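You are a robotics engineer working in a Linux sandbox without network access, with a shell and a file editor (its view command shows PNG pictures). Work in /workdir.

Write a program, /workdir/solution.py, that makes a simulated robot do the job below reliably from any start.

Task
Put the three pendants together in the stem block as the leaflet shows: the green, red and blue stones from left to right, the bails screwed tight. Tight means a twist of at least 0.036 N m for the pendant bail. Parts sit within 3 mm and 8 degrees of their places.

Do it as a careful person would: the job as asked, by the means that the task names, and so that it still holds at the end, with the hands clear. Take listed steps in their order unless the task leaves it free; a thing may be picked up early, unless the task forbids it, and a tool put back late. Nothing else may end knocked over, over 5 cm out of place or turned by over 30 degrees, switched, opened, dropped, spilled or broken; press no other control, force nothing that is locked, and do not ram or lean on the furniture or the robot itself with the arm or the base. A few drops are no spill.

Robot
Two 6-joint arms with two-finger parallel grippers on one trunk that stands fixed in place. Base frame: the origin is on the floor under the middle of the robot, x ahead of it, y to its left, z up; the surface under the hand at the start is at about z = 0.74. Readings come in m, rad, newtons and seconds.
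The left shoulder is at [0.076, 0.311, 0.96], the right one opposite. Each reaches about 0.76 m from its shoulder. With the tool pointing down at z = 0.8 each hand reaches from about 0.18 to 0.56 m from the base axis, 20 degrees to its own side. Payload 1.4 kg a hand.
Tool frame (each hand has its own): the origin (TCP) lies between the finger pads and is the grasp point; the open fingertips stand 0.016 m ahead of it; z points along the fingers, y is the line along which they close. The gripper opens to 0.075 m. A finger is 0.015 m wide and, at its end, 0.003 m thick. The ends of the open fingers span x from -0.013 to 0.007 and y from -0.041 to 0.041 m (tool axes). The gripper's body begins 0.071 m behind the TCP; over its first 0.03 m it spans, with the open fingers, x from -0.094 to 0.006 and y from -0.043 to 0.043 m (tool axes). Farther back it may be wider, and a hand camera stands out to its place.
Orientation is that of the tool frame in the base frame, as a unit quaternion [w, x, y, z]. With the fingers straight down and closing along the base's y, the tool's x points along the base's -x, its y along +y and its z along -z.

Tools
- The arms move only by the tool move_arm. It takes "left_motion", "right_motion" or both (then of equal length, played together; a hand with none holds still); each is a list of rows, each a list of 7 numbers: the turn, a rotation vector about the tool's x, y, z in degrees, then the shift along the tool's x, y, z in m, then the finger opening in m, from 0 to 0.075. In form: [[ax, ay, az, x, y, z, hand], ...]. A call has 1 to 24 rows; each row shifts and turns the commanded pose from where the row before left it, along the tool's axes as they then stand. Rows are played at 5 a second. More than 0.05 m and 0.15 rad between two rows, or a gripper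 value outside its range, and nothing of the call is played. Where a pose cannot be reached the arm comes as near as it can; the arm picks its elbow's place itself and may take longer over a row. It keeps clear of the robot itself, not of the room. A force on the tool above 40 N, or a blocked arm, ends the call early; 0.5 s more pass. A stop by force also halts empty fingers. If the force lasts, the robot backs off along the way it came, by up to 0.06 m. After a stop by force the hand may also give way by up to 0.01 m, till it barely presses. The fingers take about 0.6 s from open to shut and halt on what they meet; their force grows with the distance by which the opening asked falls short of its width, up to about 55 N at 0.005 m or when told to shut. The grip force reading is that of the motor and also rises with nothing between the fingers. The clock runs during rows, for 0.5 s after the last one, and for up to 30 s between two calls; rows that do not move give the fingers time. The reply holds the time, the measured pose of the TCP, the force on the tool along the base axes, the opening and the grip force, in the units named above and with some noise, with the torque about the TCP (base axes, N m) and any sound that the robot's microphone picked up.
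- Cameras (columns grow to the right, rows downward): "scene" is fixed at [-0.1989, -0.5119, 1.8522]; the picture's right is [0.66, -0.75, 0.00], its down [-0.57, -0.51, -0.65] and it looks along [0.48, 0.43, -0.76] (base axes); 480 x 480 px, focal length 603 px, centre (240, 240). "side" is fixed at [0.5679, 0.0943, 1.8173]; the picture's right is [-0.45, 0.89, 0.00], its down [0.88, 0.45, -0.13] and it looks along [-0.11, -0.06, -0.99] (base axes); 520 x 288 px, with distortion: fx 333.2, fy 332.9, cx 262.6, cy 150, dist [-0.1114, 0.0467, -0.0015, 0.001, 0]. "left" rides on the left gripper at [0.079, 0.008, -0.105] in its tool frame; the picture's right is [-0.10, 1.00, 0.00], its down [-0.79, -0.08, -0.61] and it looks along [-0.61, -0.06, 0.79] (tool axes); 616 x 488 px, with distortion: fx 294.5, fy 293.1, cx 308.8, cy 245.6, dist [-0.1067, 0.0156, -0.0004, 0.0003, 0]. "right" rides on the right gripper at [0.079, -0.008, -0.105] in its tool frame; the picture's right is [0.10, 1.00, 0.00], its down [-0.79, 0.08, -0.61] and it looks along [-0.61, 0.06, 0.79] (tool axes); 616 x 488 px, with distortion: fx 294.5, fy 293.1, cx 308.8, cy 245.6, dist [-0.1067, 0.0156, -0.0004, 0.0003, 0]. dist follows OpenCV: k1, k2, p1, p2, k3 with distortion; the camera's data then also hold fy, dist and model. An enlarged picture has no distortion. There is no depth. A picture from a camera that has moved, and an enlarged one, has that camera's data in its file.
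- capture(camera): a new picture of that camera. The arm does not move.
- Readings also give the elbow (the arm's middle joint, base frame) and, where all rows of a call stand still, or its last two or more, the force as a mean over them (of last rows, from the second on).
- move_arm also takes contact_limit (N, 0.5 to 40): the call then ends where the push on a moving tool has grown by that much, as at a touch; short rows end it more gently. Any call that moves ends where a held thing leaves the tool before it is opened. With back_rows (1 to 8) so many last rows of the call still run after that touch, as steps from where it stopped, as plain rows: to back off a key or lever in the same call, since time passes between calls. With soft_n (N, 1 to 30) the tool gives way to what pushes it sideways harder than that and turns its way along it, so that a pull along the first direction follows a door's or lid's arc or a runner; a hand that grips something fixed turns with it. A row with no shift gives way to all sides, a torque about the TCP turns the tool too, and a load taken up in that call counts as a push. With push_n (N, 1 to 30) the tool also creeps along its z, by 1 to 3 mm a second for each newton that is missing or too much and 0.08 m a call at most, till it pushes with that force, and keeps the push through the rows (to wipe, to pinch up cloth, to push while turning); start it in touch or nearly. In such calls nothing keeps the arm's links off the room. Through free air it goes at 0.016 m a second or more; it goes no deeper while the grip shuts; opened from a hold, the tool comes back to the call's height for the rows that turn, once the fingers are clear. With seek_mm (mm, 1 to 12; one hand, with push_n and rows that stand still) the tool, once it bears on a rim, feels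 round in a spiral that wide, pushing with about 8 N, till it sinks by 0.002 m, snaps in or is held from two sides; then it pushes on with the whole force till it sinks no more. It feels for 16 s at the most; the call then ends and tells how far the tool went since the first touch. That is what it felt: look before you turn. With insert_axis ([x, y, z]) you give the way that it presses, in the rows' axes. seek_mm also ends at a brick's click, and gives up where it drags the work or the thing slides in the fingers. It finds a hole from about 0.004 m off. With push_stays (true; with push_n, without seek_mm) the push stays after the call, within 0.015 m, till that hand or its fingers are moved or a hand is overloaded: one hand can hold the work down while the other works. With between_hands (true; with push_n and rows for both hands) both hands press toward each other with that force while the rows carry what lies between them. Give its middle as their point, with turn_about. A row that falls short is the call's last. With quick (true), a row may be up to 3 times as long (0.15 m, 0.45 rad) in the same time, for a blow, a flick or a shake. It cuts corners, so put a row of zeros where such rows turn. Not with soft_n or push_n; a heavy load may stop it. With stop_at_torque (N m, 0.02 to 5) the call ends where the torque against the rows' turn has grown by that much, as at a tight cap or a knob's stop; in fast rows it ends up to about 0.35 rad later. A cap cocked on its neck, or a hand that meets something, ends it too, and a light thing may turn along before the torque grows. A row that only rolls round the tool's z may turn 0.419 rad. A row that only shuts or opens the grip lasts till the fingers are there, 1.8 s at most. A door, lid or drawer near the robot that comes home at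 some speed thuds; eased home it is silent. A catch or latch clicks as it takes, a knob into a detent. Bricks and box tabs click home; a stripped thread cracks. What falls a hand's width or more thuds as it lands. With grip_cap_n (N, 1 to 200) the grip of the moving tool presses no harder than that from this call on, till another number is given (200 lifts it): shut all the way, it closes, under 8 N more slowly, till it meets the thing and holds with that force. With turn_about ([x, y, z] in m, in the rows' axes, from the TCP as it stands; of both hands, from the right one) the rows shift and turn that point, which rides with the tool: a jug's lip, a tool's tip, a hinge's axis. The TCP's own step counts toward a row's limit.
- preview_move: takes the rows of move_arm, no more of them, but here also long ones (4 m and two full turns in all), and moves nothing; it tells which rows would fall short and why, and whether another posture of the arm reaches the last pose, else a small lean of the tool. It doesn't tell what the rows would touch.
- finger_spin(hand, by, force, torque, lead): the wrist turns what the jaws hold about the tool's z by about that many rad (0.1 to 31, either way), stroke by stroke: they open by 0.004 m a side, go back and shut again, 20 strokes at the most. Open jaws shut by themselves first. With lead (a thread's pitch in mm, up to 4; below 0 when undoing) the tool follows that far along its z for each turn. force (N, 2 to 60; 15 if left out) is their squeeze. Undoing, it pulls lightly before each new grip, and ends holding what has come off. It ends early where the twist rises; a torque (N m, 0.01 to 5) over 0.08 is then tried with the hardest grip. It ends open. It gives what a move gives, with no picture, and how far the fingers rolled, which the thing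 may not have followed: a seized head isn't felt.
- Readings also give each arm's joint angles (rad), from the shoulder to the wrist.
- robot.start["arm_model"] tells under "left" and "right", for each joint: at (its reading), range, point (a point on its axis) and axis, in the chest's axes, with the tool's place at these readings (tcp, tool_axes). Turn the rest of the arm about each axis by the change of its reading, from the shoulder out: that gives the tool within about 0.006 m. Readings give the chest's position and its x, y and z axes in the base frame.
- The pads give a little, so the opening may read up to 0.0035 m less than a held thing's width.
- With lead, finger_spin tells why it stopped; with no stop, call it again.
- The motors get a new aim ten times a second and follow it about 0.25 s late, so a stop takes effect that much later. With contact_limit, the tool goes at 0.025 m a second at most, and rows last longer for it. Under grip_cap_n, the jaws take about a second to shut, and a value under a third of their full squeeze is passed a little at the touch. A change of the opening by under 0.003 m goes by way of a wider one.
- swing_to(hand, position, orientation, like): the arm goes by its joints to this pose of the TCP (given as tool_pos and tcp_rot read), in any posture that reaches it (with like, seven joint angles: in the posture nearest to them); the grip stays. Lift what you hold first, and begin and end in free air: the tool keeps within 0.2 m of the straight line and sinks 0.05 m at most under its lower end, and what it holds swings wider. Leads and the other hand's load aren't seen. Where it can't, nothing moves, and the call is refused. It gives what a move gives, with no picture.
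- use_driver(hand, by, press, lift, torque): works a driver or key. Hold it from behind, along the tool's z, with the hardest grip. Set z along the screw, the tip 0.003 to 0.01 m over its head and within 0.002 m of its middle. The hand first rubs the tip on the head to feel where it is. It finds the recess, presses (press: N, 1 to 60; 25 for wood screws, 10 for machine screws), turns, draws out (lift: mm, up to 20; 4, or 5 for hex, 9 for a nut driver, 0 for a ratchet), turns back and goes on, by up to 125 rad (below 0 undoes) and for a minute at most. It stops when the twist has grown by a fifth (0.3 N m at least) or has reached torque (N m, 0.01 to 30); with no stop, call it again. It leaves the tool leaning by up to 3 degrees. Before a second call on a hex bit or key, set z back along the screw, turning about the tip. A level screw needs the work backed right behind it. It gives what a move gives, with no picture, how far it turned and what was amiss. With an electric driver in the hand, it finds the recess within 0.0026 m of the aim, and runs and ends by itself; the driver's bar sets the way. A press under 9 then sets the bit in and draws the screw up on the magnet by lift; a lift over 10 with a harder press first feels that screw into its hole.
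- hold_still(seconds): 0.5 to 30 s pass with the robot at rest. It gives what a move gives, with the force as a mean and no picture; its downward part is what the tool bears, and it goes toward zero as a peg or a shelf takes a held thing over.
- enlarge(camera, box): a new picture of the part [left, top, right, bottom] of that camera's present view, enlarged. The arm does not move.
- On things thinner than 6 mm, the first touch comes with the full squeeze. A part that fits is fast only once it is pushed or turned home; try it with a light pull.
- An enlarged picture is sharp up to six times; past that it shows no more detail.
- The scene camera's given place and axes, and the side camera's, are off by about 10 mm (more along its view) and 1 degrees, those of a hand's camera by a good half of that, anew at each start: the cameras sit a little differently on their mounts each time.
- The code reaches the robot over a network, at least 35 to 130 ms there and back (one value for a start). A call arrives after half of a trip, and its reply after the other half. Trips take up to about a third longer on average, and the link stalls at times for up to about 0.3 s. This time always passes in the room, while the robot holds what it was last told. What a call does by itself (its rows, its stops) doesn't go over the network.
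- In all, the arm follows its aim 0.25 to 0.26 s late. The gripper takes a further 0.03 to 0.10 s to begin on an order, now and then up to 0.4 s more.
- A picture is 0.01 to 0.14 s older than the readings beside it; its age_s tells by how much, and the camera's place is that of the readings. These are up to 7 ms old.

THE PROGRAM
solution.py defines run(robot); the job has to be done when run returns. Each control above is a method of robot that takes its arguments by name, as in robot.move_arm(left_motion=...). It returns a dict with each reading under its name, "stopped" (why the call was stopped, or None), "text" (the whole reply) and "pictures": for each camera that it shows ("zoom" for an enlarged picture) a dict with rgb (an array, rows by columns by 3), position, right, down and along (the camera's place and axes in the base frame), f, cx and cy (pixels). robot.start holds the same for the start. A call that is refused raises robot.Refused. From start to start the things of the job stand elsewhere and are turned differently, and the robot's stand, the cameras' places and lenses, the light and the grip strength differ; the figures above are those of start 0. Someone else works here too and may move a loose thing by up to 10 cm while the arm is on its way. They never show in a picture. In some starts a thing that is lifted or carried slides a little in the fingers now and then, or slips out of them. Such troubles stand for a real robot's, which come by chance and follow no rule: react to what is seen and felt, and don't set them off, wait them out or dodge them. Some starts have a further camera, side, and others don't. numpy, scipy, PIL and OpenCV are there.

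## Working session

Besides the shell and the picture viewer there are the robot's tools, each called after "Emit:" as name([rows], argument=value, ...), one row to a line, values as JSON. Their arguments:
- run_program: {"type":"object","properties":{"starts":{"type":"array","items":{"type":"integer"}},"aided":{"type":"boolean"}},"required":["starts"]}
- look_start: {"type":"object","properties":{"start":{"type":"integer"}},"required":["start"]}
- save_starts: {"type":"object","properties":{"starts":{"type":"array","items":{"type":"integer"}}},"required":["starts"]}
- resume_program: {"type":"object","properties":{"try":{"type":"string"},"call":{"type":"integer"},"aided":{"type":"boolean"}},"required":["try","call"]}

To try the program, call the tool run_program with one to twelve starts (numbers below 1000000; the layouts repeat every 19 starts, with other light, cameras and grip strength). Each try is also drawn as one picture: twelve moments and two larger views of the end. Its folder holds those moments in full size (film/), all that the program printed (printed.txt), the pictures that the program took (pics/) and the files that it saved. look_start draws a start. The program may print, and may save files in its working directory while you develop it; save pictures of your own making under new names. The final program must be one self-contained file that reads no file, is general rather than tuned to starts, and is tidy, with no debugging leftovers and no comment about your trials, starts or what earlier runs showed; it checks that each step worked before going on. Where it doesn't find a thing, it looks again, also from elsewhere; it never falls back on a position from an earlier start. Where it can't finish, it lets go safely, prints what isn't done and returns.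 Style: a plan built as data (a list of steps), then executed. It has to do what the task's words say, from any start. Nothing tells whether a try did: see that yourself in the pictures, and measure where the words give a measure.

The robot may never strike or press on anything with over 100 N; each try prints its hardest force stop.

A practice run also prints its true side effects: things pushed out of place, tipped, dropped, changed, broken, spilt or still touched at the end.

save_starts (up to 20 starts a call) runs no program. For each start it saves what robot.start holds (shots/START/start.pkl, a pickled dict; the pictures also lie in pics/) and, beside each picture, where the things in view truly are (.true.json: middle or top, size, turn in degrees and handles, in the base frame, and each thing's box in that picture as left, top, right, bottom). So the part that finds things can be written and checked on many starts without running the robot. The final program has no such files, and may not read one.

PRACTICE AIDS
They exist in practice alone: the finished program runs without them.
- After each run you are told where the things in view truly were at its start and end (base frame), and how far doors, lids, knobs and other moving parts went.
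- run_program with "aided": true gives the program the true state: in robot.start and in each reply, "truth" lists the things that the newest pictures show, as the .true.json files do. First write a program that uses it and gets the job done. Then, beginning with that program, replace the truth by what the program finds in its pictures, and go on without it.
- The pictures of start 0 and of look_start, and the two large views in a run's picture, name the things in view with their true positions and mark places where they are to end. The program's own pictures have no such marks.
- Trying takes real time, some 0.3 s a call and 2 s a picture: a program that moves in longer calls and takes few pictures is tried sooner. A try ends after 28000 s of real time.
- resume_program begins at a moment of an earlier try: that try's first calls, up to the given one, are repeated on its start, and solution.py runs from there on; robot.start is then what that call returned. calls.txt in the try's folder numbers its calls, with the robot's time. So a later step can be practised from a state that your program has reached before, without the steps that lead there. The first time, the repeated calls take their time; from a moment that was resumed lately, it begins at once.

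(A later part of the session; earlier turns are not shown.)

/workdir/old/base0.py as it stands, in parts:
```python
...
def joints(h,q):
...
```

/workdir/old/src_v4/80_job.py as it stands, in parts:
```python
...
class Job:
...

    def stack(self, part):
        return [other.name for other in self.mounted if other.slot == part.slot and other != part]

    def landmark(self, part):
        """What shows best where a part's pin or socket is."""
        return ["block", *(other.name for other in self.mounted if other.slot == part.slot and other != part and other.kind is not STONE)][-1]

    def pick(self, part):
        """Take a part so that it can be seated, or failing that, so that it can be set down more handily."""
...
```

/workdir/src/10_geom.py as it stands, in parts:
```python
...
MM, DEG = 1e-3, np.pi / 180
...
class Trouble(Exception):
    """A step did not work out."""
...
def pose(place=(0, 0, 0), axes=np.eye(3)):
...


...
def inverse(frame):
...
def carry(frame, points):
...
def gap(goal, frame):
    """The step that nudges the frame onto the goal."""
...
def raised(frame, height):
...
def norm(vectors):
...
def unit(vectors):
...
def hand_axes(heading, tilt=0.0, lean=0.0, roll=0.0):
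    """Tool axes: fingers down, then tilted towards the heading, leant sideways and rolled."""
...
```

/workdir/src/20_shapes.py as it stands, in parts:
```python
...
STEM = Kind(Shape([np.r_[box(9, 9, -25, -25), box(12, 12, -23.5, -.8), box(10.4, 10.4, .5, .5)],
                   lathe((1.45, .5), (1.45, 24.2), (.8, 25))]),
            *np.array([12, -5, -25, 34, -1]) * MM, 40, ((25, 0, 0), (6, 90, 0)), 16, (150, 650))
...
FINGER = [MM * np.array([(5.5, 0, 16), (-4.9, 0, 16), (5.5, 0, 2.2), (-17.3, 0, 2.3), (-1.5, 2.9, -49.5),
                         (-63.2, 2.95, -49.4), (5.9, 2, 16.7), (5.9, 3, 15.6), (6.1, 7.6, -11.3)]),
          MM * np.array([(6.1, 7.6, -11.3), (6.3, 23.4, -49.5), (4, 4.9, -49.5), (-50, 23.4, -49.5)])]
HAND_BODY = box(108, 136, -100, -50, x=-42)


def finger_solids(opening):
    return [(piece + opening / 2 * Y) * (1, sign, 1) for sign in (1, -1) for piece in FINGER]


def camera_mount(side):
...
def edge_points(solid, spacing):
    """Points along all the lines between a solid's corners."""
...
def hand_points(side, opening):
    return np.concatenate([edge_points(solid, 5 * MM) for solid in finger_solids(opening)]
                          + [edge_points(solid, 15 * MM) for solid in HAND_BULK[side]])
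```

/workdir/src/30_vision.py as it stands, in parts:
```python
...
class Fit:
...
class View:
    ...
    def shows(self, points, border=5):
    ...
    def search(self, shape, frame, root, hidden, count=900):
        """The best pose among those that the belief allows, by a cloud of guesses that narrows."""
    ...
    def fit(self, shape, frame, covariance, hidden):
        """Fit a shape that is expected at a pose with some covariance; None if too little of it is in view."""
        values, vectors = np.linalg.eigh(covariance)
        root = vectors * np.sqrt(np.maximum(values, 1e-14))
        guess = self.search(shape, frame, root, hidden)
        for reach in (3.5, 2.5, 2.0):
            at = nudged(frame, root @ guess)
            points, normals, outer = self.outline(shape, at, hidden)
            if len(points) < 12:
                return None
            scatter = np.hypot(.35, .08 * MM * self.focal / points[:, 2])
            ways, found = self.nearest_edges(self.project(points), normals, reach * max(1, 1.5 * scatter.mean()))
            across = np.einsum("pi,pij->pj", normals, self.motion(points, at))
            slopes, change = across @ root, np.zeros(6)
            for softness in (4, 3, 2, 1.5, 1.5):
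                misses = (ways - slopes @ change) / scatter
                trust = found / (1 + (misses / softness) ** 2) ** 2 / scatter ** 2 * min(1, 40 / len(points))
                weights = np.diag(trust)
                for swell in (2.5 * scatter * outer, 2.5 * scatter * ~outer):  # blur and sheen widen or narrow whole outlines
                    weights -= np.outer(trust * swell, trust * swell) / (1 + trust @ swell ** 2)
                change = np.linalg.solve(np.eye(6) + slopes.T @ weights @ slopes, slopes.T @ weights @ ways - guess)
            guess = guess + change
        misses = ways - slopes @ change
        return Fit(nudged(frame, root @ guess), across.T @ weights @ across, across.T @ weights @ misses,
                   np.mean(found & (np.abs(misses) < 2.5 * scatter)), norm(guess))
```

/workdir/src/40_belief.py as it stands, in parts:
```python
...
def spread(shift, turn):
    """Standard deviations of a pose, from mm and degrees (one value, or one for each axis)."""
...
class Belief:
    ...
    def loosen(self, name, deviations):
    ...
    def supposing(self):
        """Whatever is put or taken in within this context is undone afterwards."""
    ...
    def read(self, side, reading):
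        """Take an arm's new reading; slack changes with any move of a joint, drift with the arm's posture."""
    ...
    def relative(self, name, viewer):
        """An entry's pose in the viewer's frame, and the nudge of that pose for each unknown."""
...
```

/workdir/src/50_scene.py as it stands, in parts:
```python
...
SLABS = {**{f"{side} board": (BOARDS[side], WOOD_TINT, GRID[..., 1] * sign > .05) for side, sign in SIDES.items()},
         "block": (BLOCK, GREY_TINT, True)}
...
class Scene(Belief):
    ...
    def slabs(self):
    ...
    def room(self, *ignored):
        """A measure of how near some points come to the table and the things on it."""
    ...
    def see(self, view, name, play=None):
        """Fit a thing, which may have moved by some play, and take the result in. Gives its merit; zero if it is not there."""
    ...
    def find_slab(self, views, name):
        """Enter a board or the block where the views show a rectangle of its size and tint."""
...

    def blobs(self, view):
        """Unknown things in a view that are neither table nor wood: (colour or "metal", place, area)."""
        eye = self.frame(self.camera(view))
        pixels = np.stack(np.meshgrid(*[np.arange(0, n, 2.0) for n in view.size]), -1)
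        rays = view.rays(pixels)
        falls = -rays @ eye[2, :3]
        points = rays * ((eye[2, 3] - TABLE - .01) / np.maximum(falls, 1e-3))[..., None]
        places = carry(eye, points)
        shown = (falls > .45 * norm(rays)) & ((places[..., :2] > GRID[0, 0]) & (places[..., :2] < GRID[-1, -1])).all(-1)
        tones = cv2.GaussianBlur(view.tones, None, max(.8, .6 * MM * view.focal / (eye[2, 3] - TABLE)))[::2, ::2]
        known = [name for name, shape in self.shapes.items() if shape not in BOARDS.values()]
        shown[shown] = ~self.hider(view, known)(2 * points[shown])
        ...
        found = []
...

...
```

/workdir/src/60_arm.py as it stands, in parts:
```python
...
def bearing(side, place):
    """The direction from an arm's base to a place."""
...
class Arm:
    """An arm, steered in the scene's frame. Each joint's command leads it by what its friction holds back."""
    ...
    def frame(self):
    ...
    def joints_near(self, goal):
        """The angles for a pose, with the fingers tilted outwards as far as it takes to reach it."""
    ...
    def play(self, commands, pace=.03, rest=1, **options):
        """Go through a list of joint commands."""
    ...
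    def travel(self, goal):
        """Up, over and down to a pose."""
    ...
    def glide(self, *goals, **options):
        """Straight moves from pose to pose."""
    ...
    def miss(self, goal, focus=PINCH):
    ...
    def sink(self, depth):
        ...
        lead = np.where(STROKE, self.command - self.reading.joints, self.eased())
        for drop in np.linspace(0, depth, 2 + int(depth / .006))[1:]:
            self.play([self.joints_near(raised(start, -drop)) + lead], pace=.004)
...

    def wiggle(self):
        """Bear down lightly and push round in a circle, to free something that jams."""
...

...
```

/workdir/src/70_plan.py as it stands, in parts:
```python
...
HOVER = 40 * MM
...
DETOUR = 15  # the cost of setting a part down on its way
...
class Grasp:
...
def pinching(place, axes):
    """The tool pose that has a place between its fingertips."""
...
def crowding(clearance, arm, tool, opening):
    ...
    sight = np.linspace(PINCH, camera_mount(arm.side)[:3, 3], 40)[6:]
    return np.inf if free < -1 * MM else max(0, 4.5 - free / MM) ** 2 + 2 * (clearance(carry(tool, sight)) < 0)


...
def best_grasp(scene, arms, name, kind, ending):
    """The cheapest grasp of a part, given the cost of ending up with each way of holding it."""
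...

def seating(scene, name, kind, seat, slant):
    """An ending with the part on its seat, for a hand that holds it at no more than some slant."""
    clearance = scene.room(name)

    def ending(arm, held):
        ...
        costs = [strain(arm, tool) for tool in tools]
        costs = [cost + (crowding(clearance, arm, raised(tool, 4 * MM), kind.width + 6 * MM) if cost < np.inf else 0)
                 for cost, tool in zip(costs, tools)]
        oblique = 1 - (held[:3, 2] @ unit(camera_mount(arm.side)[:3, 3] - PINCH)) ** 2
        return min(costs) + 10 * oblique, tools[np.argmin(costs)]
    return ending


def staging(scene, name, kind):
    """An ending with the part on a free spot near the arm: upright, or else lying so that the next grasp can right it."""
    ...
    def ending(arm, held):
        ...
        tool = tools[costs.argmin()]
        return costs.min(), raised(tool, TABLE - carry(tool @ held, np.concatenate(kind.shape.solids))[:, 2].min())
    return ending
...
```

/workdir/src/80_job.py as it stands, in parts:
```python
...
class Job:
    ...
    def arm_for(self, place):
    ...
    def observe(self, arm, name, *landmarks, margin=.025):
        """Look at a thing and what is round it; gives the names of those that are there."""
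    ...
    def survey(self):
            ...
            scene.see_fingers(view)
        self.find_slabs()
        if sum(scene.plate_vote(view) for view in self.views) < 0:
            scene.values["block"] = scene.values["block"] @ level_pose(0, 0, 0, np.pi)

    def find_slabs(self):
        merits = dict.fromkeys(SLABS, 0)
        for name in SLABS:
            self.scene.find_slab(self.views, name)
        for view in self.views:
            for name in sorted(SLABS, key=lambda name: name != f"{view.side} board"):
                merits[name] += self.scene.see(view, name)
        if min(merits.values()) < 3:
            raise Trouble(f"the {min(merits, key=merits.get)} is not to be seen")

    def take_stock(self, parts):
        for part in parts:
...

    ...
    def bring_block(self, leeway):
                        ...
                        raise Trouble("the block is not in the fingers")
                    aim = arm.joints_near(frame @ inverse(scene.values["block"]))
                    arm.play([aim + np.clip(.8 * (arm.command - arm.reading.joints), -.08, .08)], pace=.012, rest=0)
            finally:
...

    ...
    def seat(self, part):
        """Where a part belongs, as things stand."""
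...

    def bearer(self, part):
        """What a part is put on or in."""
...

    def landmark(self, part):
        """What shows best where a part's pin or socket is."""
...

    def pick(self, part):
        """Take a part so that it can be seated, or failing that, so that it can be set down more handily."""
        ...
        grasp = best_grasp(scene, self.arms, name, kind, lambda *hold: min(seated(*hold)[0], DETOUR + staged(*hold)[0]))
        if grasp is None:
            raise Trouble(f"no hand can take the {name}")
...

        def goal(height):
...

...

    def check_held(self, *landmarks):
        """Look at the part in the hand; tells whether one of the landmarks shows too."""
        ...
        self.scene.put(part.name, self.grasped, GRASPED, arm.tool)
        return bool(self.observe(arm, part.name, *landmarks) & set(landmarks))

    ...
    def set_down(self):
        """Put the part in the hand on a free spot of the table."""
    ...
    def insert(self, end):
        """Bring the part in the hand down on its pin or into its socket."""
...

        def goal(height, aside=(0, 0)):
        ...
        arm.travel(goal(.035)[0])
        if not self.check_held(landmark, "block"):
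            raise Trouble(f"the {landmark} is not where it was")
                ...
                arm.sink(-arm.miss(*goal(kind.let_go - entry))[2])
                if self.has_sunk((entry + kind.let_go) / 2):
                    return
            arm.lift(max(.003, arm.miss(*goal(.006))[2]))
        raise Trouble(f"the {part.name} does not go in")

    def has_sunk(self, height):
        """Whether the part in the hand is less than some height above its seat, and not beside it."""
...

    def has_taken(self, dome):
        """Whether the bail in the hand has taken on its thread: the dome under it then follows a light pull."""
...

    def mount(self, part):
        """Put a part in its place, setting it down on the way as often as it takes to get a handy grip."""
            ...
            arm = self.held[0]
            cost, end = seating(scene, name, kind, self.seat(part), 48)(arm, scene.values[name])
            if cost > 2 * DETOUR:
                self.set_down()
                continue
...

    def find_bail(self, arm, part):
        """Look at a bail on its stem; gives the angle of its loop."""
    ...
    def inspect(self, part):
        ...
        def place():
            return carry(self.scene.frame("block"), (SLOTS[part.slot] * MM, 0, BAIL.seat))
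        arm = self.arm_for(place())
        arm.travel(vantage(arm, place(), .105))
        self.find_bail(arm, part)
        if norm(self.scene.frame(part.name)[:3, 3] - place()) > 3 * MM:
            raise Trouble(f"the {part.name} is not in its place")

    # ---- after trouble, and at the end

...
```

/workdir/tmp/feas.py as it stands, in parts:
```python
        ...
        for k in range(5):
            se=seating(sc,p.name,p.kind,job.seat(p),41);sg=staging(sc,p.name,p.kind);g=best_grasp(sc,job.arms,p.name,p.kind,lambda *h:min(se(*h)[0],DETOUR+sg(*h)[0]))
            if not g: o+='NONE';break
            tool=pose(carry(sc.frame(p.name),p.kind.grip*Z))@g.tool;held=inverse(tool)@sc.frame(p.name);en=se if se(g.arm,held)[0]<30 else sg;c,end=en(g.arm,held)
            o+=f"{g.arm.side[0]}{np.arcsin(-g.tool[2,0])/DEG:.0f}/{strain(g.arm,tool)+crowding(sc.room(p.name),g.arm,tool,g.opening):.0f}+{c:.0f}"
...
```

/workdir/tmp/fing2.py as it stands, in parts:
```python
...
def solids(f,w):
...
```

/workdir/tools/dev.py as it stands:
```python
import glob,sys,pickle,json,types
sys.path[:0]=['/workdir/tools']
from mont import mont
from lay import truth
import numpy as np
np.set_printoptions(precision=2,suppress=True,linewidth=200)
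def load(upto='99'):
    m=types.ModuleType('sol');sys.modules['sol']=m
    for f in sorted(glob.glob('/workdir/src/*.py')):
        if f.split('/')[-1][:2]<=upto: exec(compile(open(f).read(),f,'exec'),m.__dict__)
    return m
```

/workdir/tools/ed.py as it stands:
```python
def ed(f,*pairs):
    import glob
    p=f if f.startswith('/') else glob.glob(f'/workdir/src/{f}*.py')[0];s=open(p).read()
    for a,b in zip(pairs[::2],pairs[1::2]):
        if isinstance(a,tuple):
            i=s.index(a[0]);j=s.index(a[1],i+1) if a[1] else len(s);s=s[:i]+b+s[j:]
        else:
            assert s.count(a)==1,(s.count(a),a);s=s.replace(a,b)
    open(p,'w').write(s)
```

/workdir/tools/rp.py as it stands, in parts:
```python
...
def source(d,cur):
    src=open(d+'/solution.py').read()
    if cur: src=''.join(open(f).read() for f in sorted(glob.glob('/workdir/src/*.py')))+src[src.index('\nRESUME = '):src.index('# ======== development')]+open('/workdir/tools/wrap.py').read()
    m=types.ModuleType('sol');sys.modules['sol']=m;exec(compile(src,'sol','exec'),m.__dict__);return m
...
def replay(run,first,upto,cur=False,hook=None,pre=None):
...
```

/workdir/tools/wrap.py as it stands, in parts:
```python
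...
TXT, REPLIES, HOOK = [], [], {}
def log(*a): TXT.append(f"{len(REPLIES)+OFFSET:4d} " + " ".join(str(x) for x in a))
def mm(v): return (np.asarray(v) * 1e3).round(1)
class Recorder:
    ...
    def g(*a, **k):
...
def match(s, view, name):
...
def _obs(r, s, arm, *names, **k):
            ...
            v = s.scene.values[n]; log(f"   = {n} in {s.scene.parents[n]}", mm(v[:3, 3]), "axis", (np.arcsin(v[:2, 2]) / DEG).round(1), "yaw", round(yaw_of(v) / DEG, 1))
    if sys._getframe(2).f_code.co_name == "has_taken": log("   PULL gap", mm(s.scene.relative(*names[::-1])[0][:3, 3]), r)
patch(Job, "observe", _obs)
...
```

View /workdir/tmp/m.png

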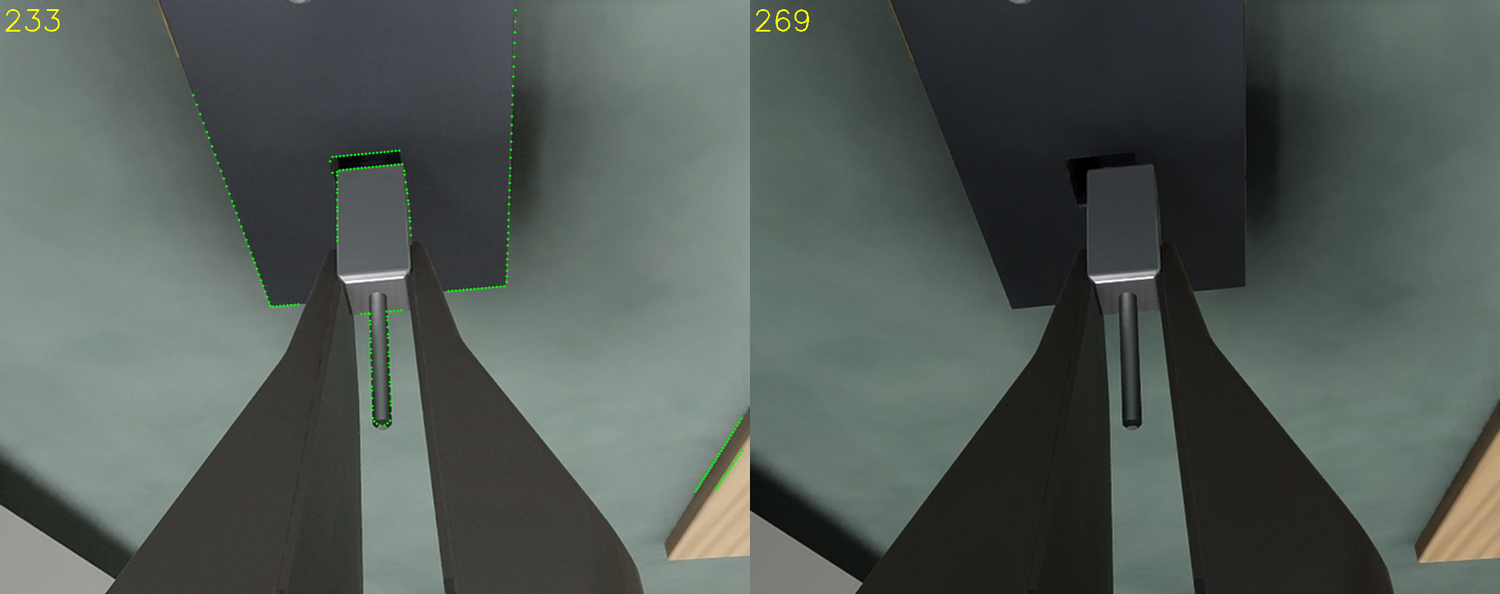

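```bash
cd /workdir && cat > tools/bias.py <<'E'
import pickle,re,glob,sys,numpy as np,collections
from scipy.spatial.transform import Rotation as Ro
np.set_printoptions(precision=1,suppress=True,linewidth=200)
v=lambda s:np.array(s.split(),float)
B=collections.defaultdict(list)
for f in sorted(sum((glob.glob(f'/workdir/runs/{a}*/log.txt') for a in sys.argv[1:]),[])):
    s,R=pickle.load(open(f[:-3]+'pkl','rb'));last=None;base=int(open(f).readline().split()[0])
    for l in open(f):
        m=re.search(r"= \w+ (.*) in \('(\w+)', 'tool'\).*axis \[(.*?)\]",l)
        if m: kind,side,ax=m[1],m[2],v(m[3])[0]
        m=re.search(r'mouth off \[(.*?)\](?:.*believed \[(.*?)\])?',l)
        if m: last=int(l.split()[0]),v(m[1]),v(m[2] or '0 0 0')
        if 'SETDOWN' in l or 'STEP' in l: last=None
        if ' grip ' in l and last and '(0,' not in l:
            A=Ro.from_quat(np.roll(R[last[0]-1-base][2][side+'_tcp_rot'],-1)).as_matrix();y=A[:,1]*(1,1,0);y/=np.linalg.norm(y);M=np.c_[np.cross(y,[0,0,1]),y,[0,0,1]]
            B[kind].append([ax,*(last[1]@M),*((last[2]-(.75,0,0))@M)]);last=None
for k,b in B.items():
    b=np.array(b);print(k,len(b),'mean',b.mean(0),'sd',b.std(0))
    if k in('stem','stone'): print(b[:,:3].T)
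E
python tools/bias.py 026 023 022; python - <<'E'
import pickle,re,glob,numpy as np
for run in ('103','104','115'):
    s,R=pickle.load(open(f'/workdir/runs/026_start{run}/log.pkl','rb'))
    for l in open(f'/workdir/runs/026_start{run}/log.txt'):
        if 'PULL' in l:
            n=int(l.split()[0]);o=[]
            for k in range(n-3,n+3):
                T=R[k-1][2]['truth']
                b=max((t['centre'] for t in T if 'bail' in t['name']),key=lambda c:c[2])
                d=max((t['centre'] for t in T if 'dome' in t['name'] and np.hypot(*np.subtract(t['centre'],b)[:2])<.02),key=lambda c:c[2],default=[0,0,0])
                o.append((round(b[2]*1e3),round(d[2]*1e3)))
            print(run,re.sub(' +',' ',l[:38]),o)
E
```

```text
103  686 PULL gap [ -0.9 -0.7 -23.6] { [(809, 789), (808, 788), (813, 793), (813, 793), (815, 795), (820, 801)]
103  696 PULL gap [ -1.2 -1.1 -23.7] { [(808, 788), (809, 790), (813, 793), (813, 793), (814, 795), (821, 801)]
103  708 PULL gap [ -1. -1.2 -23.6] { [(808, 788), (809, 790), (813, 794), (813, 794), (815, 795), (820, 801)]
103  718 PULL gap [ -0.6 -0.8 -24.1] { [(808, 789), (810, 790), (814, 794), (814, 794), (816, 796), (821, 802)]
103  737 PULL gap [ 2.1 -1.9 -30.4] { [(813, 793), (813, 793), (816, 788), (817, 788), (821, 788), (820, 788)]
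103  750 PULL gap [ -0.5 0.2 -22.9] { [(808, 789), (808, 788), (811, 792), (811, 792), (808, 789), (808, 789)]
103  796 PULL gap [ 1.1 -0.8 -21.7] { [(810, 791), (808, 788), (811, 792), (811, 792), (808, 788), (808, 788)]
103  824 PULL gap [ 0.8 -0.2 -20.9] { [(811, 788), (808, 788), (812, 793), (812, 793), (808, 788), (808, 788)]
104  547 PULL gap [ 1.2 -0.3 -20.8] { [(810, 789), (808, 788), (812, 793), (812, 793), (808, 788), (808, 788)]
104  581 PULL gap [ 0.7 -0. -20.6] { [(810, 788), (808, 788), (812, 793), (812, 793), (809, 789), (809, 789)]
104  612 PULL gap [ 0.8 -1. -22.3] { [(809, 788), (808, 788), (813, 793), (813, 793), (808, 788), (808, 788)]
115  625 PULL gap [ -1.2 1.2 -21.5] { [(811, 788), (808, 788), (814, 794), (814, 794), (810, 791), (810, 791)]
115  663 PULL gap [ 0.9 1.4 -20.2] { [(812, 788), (808, 788), (813, 794), (813, 794), (808, 788), (808, 788)]
115  696 PULL gap [ 1.1 0.5 -21.2] { [(810, 788), (808, 788), (812, 793), (812, 793), (810, 790), (810, 790)]Traceback (most recent call last):
  File "/workdir/tools/bias.py", line 15, in <module>
    A=Ro.from_quat(np.roll(R[last[0]-1-base][2][side+'_tcp_rot'],-1)).as_matrix();y=A[:,1]*(1,1,0);y/=np.linalg.norm(y);M=np.c_[np.cross(y,[0,0,1]),y,[0,0,1]]
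                           ~~~~~~~~~~~~~~~~~~~~^^^^^^^^^^^^^^^^^
KeyError: 'left_tcp_rot'
```

```bash
cd /workdir && sed -i "s/R\[last\[0\]-1-base\]\[2\]\[side+'_tcp_rot'\]/[r[2] for r in R[:last[0]-base] if side+'_tcp_rot' in r[2]][-1][side+'_tcp_rot']/" tools/bias.py && python tools/bias.py 026 023 022
```

```text
stem 21 mean [-13.4   1.   -0.2  -9.8  -0.5   0.1   0.1] sd [15.2  1.2  0.4  1.7  0.7  0.5  1. ]
[[-18.6 -18.4 -13.5  18.2 -20.2 -19.7 -20.  -17.5 -24.1 -17.3 -19.8 -23.4 -24.8 -24.  -28.7  10.   21.8  18.  -20.1 -18.4 -20.2]
 [  3.7   0.9   1.1  -0.9   1.8   1.6   0.3   2.7   2.3   1.3   0.6   2.5  -0.4   0.5   1.3   0.6  -0.2  -1.2   0.1   0.6   0.9]
 [ -0.6  -0.4   0.   -0.2  -0.1  -0.7  -0.1  -0.5  -0.4  -0.5   0.2  -0.2   0.4   0.1  -0.2   0.4  -0.7  -1.1  -0.7  -0.    0.1]]
lower dome 18 mean [ 13.6  -0.3   0.2 -22.7   0.1   0.1   0.1] sd [2.2 0.5 0.5 0.6 0.5 0.5 0.6]
stone 14 mean [  2.2  -0.    0.  -16.7   0.1   0.4   0. ] sd [21.6  0.7  0.7  2.2  1.   0.4  0.6]
[[ 10.1  38.3   9.7  14.7 -36.9  19.4   8.7  14.5   9.5 -41.3   3.2 -26.4  11.9  -5.3]
 [  0.2  -0.2  -0.7  -0.4  -0.6   0.5  -0.5  -0.3  -0.9   1.8  -0.3   0.6   0.3   0.2]
 [ -1.5   1.    0.3  -0.1  -1.   -0.3   0.2   0.5   1.4   0.2  -0.4  -0.3   0.4  -0. ]]
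upper dome 10 mean [16.5 -0.   0.2 -5.3 -0.3 -0.1 -0.3] sd [2.3 0.9 0.4 0.8 0.7 0.5 0.7]
bail 10 mean [12.7 -0.1 -0.3  2.8 -0.2 -0.1  0.2] sd [11.5  1.2  0.5  2.   0.5  0.6  0.9]
```

```bash
cd /workdir && python - <<'E'
import sys;sys.path.insert(0,'tools')
from ed import ed
ed('20','''    return np.concatenate([edge_points(solid, 5 * MM) for solid in finger_solids(opening)]''',
'''    return np.concatenate([edge_points(solid, 5 * MM) for solid in finger_solids(opening, [np.r_[FINGER[0], FINGER[1], HEEL]])]''',
'''def finger_solids(opening):
    return [(piece + opening / 2 * Y) * (1, sign, 1) for sign in (1, -1) for piece in FINGER]''',
'''def finger_solids(opening, pieces=FINGER):
    return [(piece + opening / 2 * Y) * (1, sign, 1) for sign in (1, -1) for piece in pieces]''',
'''HAND_BODY = ''','''HEEL = MM * np.array([(-70, 0, -49.5), (-70, 24, -49.5)])
HAND_BODY = ''')
ed('30','''        return Fit(nudged''','''        in_shadow = np.abs(carry(inverse(at), points)[:, 2]) < .01 * MM  # where a slab meets the table
        return Fit(nudged''','np.mean(found & (np.abs(misses) < 2.5 * scatter))','np.average(found & (np.abs(misses) < 2.5 * scatter), weights=1 - .75 * in_shadow)')
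ed('50','''    def blobs(self, view):''','''    def confirm(self, views, name):
        """Whether some views show a board or the block about where it is thought to be; the clearest are taken in first."""
        def worth(view):
            fit = self.match(view, name)
            return fit.merit * view.shows(carry(fit.frame, self.shapes[name].solids[0])).mean() if fit else 0
        ranking = sorted(((worth(view), view) for view in views), key=lambda pair: -pair[0])
        return ranking[1][0] > .7 and sum(self.see(view, name) for _, view in ranking) > 3

    def blobs(self, view):''')
ed('60',('        for drop in np.linspace(0, depth','    def wiggle'),'''        for drop in np.linspace(min(depth, .007), depth, 1 + int(max(0, depth - .003) / .005)):
            self.play([self.joints_near(raised(start, -drop)) + lead], pace=.004)
            if norm(self.miss(raised(start, -drop))) > 3.2 * MM:
                return

''')
ed('70','''def seating(scene, name, kind, seat, slant):''','''def seating(clearance, kind, seat, slant):''',
'''some slant."""
    clearance = scene.room(name)
''','''some slant."""
    lowest = (4 if kind is STEM else -5) * MM
''',
'raised(tool, 4 * MM), kind.width + 6 * MM)','raised(tool, lowest), kind.width + 6 * MM)',
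'min(costs) + 10 * oblique','min(costs) + (10 if kind is STEM else 10 + 14 * oblique) * oblique',
'''    return np.inf if free < -1 * MM''','''    return np.inf if free < -1 * MM''')
ed('80',
'''                    aim = arm.joints_near(frame @ inverse(scene.values["block"]))
''','''                    goal = frame @ inverse(scene.values["block"])
                    aim = arm.joints_near(raised(goal, np.clip(MM - arm.miss(goal)[2], 0, 5 * MM)))  # never bear down on it
''',
'''        self.find_slabs()
        if sum(scene.plate_vote''','''        merits = dict.fromkeys(SLABS, 0)
        for name in SLABS:
            scene.find_slab(self.views, name)
        for view in self.views:
            for name in sorted(SLABS, key=lambda name: name != f"{view.side} board"):
                merits[name] += scene.see(view, name)
        if min(merits.values()) < 3:
            raise Trouble(f"the {min(merits, key=merits.get)} is not to be seen")
        if sum(scene.plate_vote''',
('    def find_slabs','    def take_stock'),'',
'''        self.find_slabs()
''','''        for name in self.scene.slabs():
            if not self.scene.confirm(self.views, name):
                self.scene.find_slab(self.views, name)
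                if not self.scene.confirm(self.views, name):
                    raise Trouble(f"the {name} is not to be seen")
''',
('    def bearer','    def landmark'),'''    def stack(self, part):
        """The parts under a part in its pendant."""
        return [other.name for other in self.mounted if other.slot == part.slot and other != part]

    def bearer(self, part):
        return (*self.stack(part), "block")[0]

''',
('    def pick','        if grasp is None'),'''    def endings(self, part, slant):
        """The two ways to get rid of a part again: seating it, and setting it down."""
        return (seating(self.scene.room(part.name, *self.stack(part)), part.kind, self.seat(part), slant),
                staging(self.scene, part.name, part.kind))

    def pick(self, part):
        """Take a part so that it can be seated, or failing that, so that it can be set down more handily."""
        scene, name, kind = self.scene, part.name, part.kind
        endings = self.endings(part, 41)
        grasp = best_grasp(scene, self.arms, name, kind, lambda *hold: min(ending(*hold)[0] for ending in endings))
''',
('            cost, end = seating(','                self.set_down()'),'''            (cost, end), (detour, _) = (ending(arm, scene.values[name]) for ending in self.endings(part, 46))
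            if cost > detour + 3:
''',
'''    def check_held(self, *landmarks):''','''    def check_held(self, *landmarks, **options):''',
'part.name, *landmarks) & set','part.name, *landmarks, **options) & set',
'if not self.check_held(landmark, "block"):','if not self.check_held(landmark, "block", margin=.07):',
'''                if self.has_sunk((entry + kind.let_go) / 2):
                    return
''','''                if self.has_sunk((entry + kind.let_go) / 2):
                    return
                self.correct_height(arm.miss(*goal(0))[2])
''',
('    def has_taken','    def mount'),'''    def correct_height(self, rise):
        """The part in the hand has been felt to be higher than thought, so it is nearer along the line of sight."""
        sight = unit(camera_mount(self.held[0].side)[:3, 3] - self.grasped[:3, 3])
        self.grasped = pose(sight * np.clip(rise / (self.held[0].frame()[2, :3] @ sight), -3 * MM, 3 * MM)) @ self.grasped

    def has_taken(self, dome):
        """Whether the bail in the hand has taken on its thread: the dome under it then follows a light pull."""
        scene, (arm, part) = self.scene, self.held
        low, resting = arm.frame(), scene.frame(dome)
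        aside = low[:3, 1] * np.copysign(2 * MM, low[:3, 1] @ gap(scene.frame(part.name), self.seat(part))[:3])
        for lift in (.005, .008):
            arm.glide(pose(aside + lift * Z) @ low, free=False)
            with scene.supposing():
                scene.loosen(dome, spread((3, 3, 5), 2))
                seen = dome in self.observe(arm, part.name, dome)
                pulled, followed = -arm.miss(low), gap(scene.frame(dome), resting)[:3]
            if seen and pulled[2] > 3.5 * MM and followed @ pulled > .55 * pulled @ pulled:
                arm.glide(raised(low, -MM), free=False)
                return True
        return False

''',
('        arm = self.arm_for(place())','    # ---- after trouble'),'''        arm = self.arm_for(place())
        arm.travel(pinching(place() + HOVER * Z, hand_axes(bearing(arm.side, place()), -15 * DEG)))
        self.find_bail(arm, part)
        if norm((self.scene.frame(part.name)[:3, 3] - place()) * (1, 1, .7)) > 3 * MM:
            raise Trouble(f"the {part.name} is not in its place")

''')
ed('70','return costs.min(), raised','return DETOUR + costs.min(), raised')
ed('90','65, 34)','65, 34.7)')
ed('/workdir/tmp/feas.py','se=seating(sc,p.name,p.kind,job.seat(p),41);sg=staging(sc,p.name,p.kind)','se,sg=job.endings(p,41)','DETOUR+sg','sg','se(g.arm,held)[0]<30','se(g.arm,held)[0]<sg(g.arm,held)[0]+3')
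ed('/workdir/tools/wrap.py','''log("   PULL gap", mm(s.scene.relative(*names[::-1])[0][:3, 3]), r)''','''v = sys._getframe(2).f_locals; log("   PULL", mm(-arm.miss(v["low"])), mm(gap(s.scene.frame(names[1]), v["resting"])[:3]), names[1] in r)''')
E
(timeout 570 python tmp/feas.py 0 2 4 6 8 10 12 14 16 18 > tmp/f0.txt 2>&1 &  timeout 570 python tmp/feas.py 1 3 5 7 9 11 13 15 17 > tmp/f1.txt 2>&1; wait); cat tmp/f0.txt tmp/f1.txt | cut -d' ' -f1,3-5,9-11,15-
```

```text
0 l20/1+8 l-15/8+2 l25/3+9 l-15/1+2 l-15/1+2 l45/16+18(0)>l-15/0+3 r-10/1+4 r-35/3+23(9)>r-15/0+2 r-15/1+2
2 l20/2+8 l20/2+7 l25/2+9 l35/2+17(0)>l-20/1+1 l-15/1+2 l-0/0+5 r-0/0+66(89)>r-35/2+23(9)>r-15/0+3 r-15/0+2 r-15/0+2
4 l-20/6+1 l-15/5+2 l15/2+6 l-15/2+2 l40/5+17(0)>l-15/0+2 l-20/5+2 r-30/7+29(18)>r-15/0+3 r-15/0+2 r-15/0+2
6 l25/1+9 l25/2+9 l25/2+9 l-25/2+29(13)>l-20/1+1 l-15/2+2 l-15/1+3 r-10/8+4 r-0/0+5 r-15/3+2
8 l20/2+8 l20/2+7 l25/2+9 l45/7+30(15)>l-20/1+1 l-15/1+2 l-15/1+3 r5/0+67(89)>r-30/1+26(14)>r-15/0+3 r-5/4+3 r-15/1+2
10 l20/2+8 l25/2+9 l25/3+9 r45/7+29(15)>r-15/0+3 l-15/1+2 r-15/2+2 r45/3+22(9)>r-15/0+3 r-5/1+3 r-20/3+32(24)>r-15/0+2
12 l-30/9+2 l20/3+7 l20/1+7 l-25/5+1 l-15/1+2 l-15/1+3 l-15/2+2 r-15/1+2 r-15/0+2
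14 l20/2+8 l20/1+7 l20/2+7 l-15/1+2 l-20/4+2 l-15/1+3 r-15/0+3 r-15/2+2 r-15/1+2
16 l20/3+8 l20/2+7 l20/2+7 l-20/1+1 l-15/1+2 l40/4+17(0)>l-15/0+3 r-15/0+3 r-0/2+5 r-15/1+2
18 l25/2+9 l25/2+9 l25/3+9 r45/7+18(0)>r-15/0+3 l-15/2+2 l40/5+17(0)>l-15/0+3 r-15/1+3 r-15/1+2 r-15/1+2
1 l20/2+8 l20/2+7 l25/2+9 l-35/26+2 l-15/1+2 l5/7+6 r-15/2+3 r-15/1+2 r-15/1+2
3 l30/3+10 l25/2+9 l20/2+7 l-20/3+1 l-15/1+2 l-10/5+3 r-15/1+3 r-15/0+2 r-15/0+2
5 l25/2+9 l20/2+7 l20/2+7 l-15/0+2 l-10/7+2 l-5/2+4 r-10/2+4 r-25/3+29(19)>r-15/0+2 r-15/1+2
7 l25/2+9 l25/2+9 l25/2+9 r-15/2+3 r-20/4+2 l30/2+19 r-15/0+3 r-0/2+5 r-15/1+2
9 l20/2+8 l20/2+7 l25/2+9 l35/3+17(0)>l-20/1+1 r-20/4+2 l-15/1+3 r-15/1+3 r-15/0+2 r-15/2+2
11 l20/2+8 l20/1+7 l20/1+7 l-15/2+2 l-15/0+2 l-15/1+3 r-15/2+3 r-15/1+2 r-15/1+2
13 l30/2+10 l25/2+9 l25/1+9 l-15/0+2 l40/3+17(0)>l-15/0+2 r-30/4+3 r-15/2+2 r-15/2+2
15 l25/2+9 l25/3+9 l30/3+10 l-15/2+2 l-15/1+2 l-15/2+3 r-15/2+3 r-15/0+2 r-15/0+2
17 l20/1+8 l20/1+7 l20/2+7 l-15/0+2 l-15/1+2 l-15/2+3 r-15/0+3 r-15/0+2 r-15/2+2
```

```bash
cd /workdir && python - <<'E'
import sys;sys.path.insert(0,'tools')
from ed import ed
ed('20','[np.r_[FINGER[0], FINGER[1], HEEL]]','[FINGER[0], np.r_[FINGER[1], HEEL]]','[(-70, 0, -49.5), (-70, 24, -49.5)]','[(-70, 0, -49.5), (-70, 24, -49.5), (-33, 0, -11.3), (-33, 7.6, -11.3)]')
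E
cat > tmp/xt.py <<'E'

_g = Arm.glide
def glide_t(s, *goals, **k):
    f = sys._getframe(1)
    if f.f_code.co_name == "screw" and k.get("free") is False and (f.f_locals["_"] in (3, 7) or f.f_locals["_"] > 10 and f.f_locals["slips"]):
        limit = (.05, .08, .12)[f.f_locals["part"].slot]; q = s.reading.joints[5]
        try: _g(s, *goals, stop_at_torque=limit, **k); log("TORQUE", f.f_locals["_"], limit, "no stop")
        except Trouble: log("TORQUE", f.f_locals["_"], limit, "STOP after", round((s.reading.joints[5] - q) / DEG), REPLIES[-1][2][s.side + "_torque"])
        except s.robot.Refused: _g(s, *goals, **k)
        return
    return _g(s, *goals, **k)
Arm.glide = glide_t
E
python tmp/feas.py 0 1 10 | cut -d' ' -f1,3-5,9-11,15- &
cat > tmp/conf.py <<'E'
import sys;sys.path.insert(0,'/workdir/tools')
from rp import *
run,a,b=sys.argv[1],int(sys.argv[2]),int(sys.argv[3])
V={}
def pre(m):
    def fs(job): V['job']=job; raise Stop
    m.Job.find_slabs=fs
m=replay(run,a,b+1,pre=pre);job=V['job']
n=load()
src=open('/workdir/src/30_vision.py').read()+open('/workdir/src/50_scene.py').read()
old=m.Scene,m.View
exec(src,m.__dict__)
job.scene.__class__=m.Scene
for v in job.views: v.__class__=m.View
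sc=job.scene;b0=sc.frame('block')
import time
for name in sc.slabs():
    t=time.time()
    with sc.supposing(): print(name,'stay',sc.confirm(job.views,name),m.mm(m.gap(sc.frame('block'),b0)),end=' ')
    with sc.supposing(): f0=sc.frame(name);sc.find_slab(job.views,name);print('refind',m.mm(m.gap(sc.frame(name),f0)),sc.confirm(job.views,name),m.mm(m.gap(sc.frame(name),f0)),end=' ')
    for d in (.004,.01,.03,.07):
        with sc.supposing(): sc.values[name]=sc.values[name]@m.pose((d,0,0));print('off',sc.confirm(job.views,name),end=' ')
    print(round(time.time()-t))
E
python tmp/conf.py 026_start100 330 406; wait
```

```text
left board stay True [-0.1 -0.   0.   0.   0.   0.1] refind [-2.3 -2.8  0.   0.   0.  -5.8] True [-0.8 -0.5  0.   0.   0.  -4. ] off True off True off False off False 11
right board stay True [-0.   0.1  0.   0.   0.  -0.2] refind [ -2.4   1.8   0.    0.    0.  -27.1] True [-0.6 -0.2  0.   0.   0.  -1.2] off True off True off False off False 16
block stay True [-0.1 -0.   0.   0.   0.  -0.1] refind [ 1.2 -0.1  0.   0.   0.   4. ] True [-0.9 -0.7  0.   0.   0.  -1.5] off True off False off False off False 11
0 l20/1+8 l-15/8+2 l25/3+9 l-15/1+2 l-15/1+2 l45/16+18(0)>l-15/0+3 r-10/1+4 r-35/3+23(9)>r-15/0+2 r-15/1+2
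1 l20/2+8 l20/2+7 l25/2+9 l-35/26+2 l-15/1+2 l10/5+8 r-15/2+3 r-15/1+2 r-15/1+2
10 l20/2+8 l25/2+9 l25/3+9 r45/7+29(15)>r-15/0+3 l-15/1+2 r-15/2+2 r45/3+22(9)>r-15/0+3 r-5/1+3 r-20/3+32(24)>r-15/0+2
```

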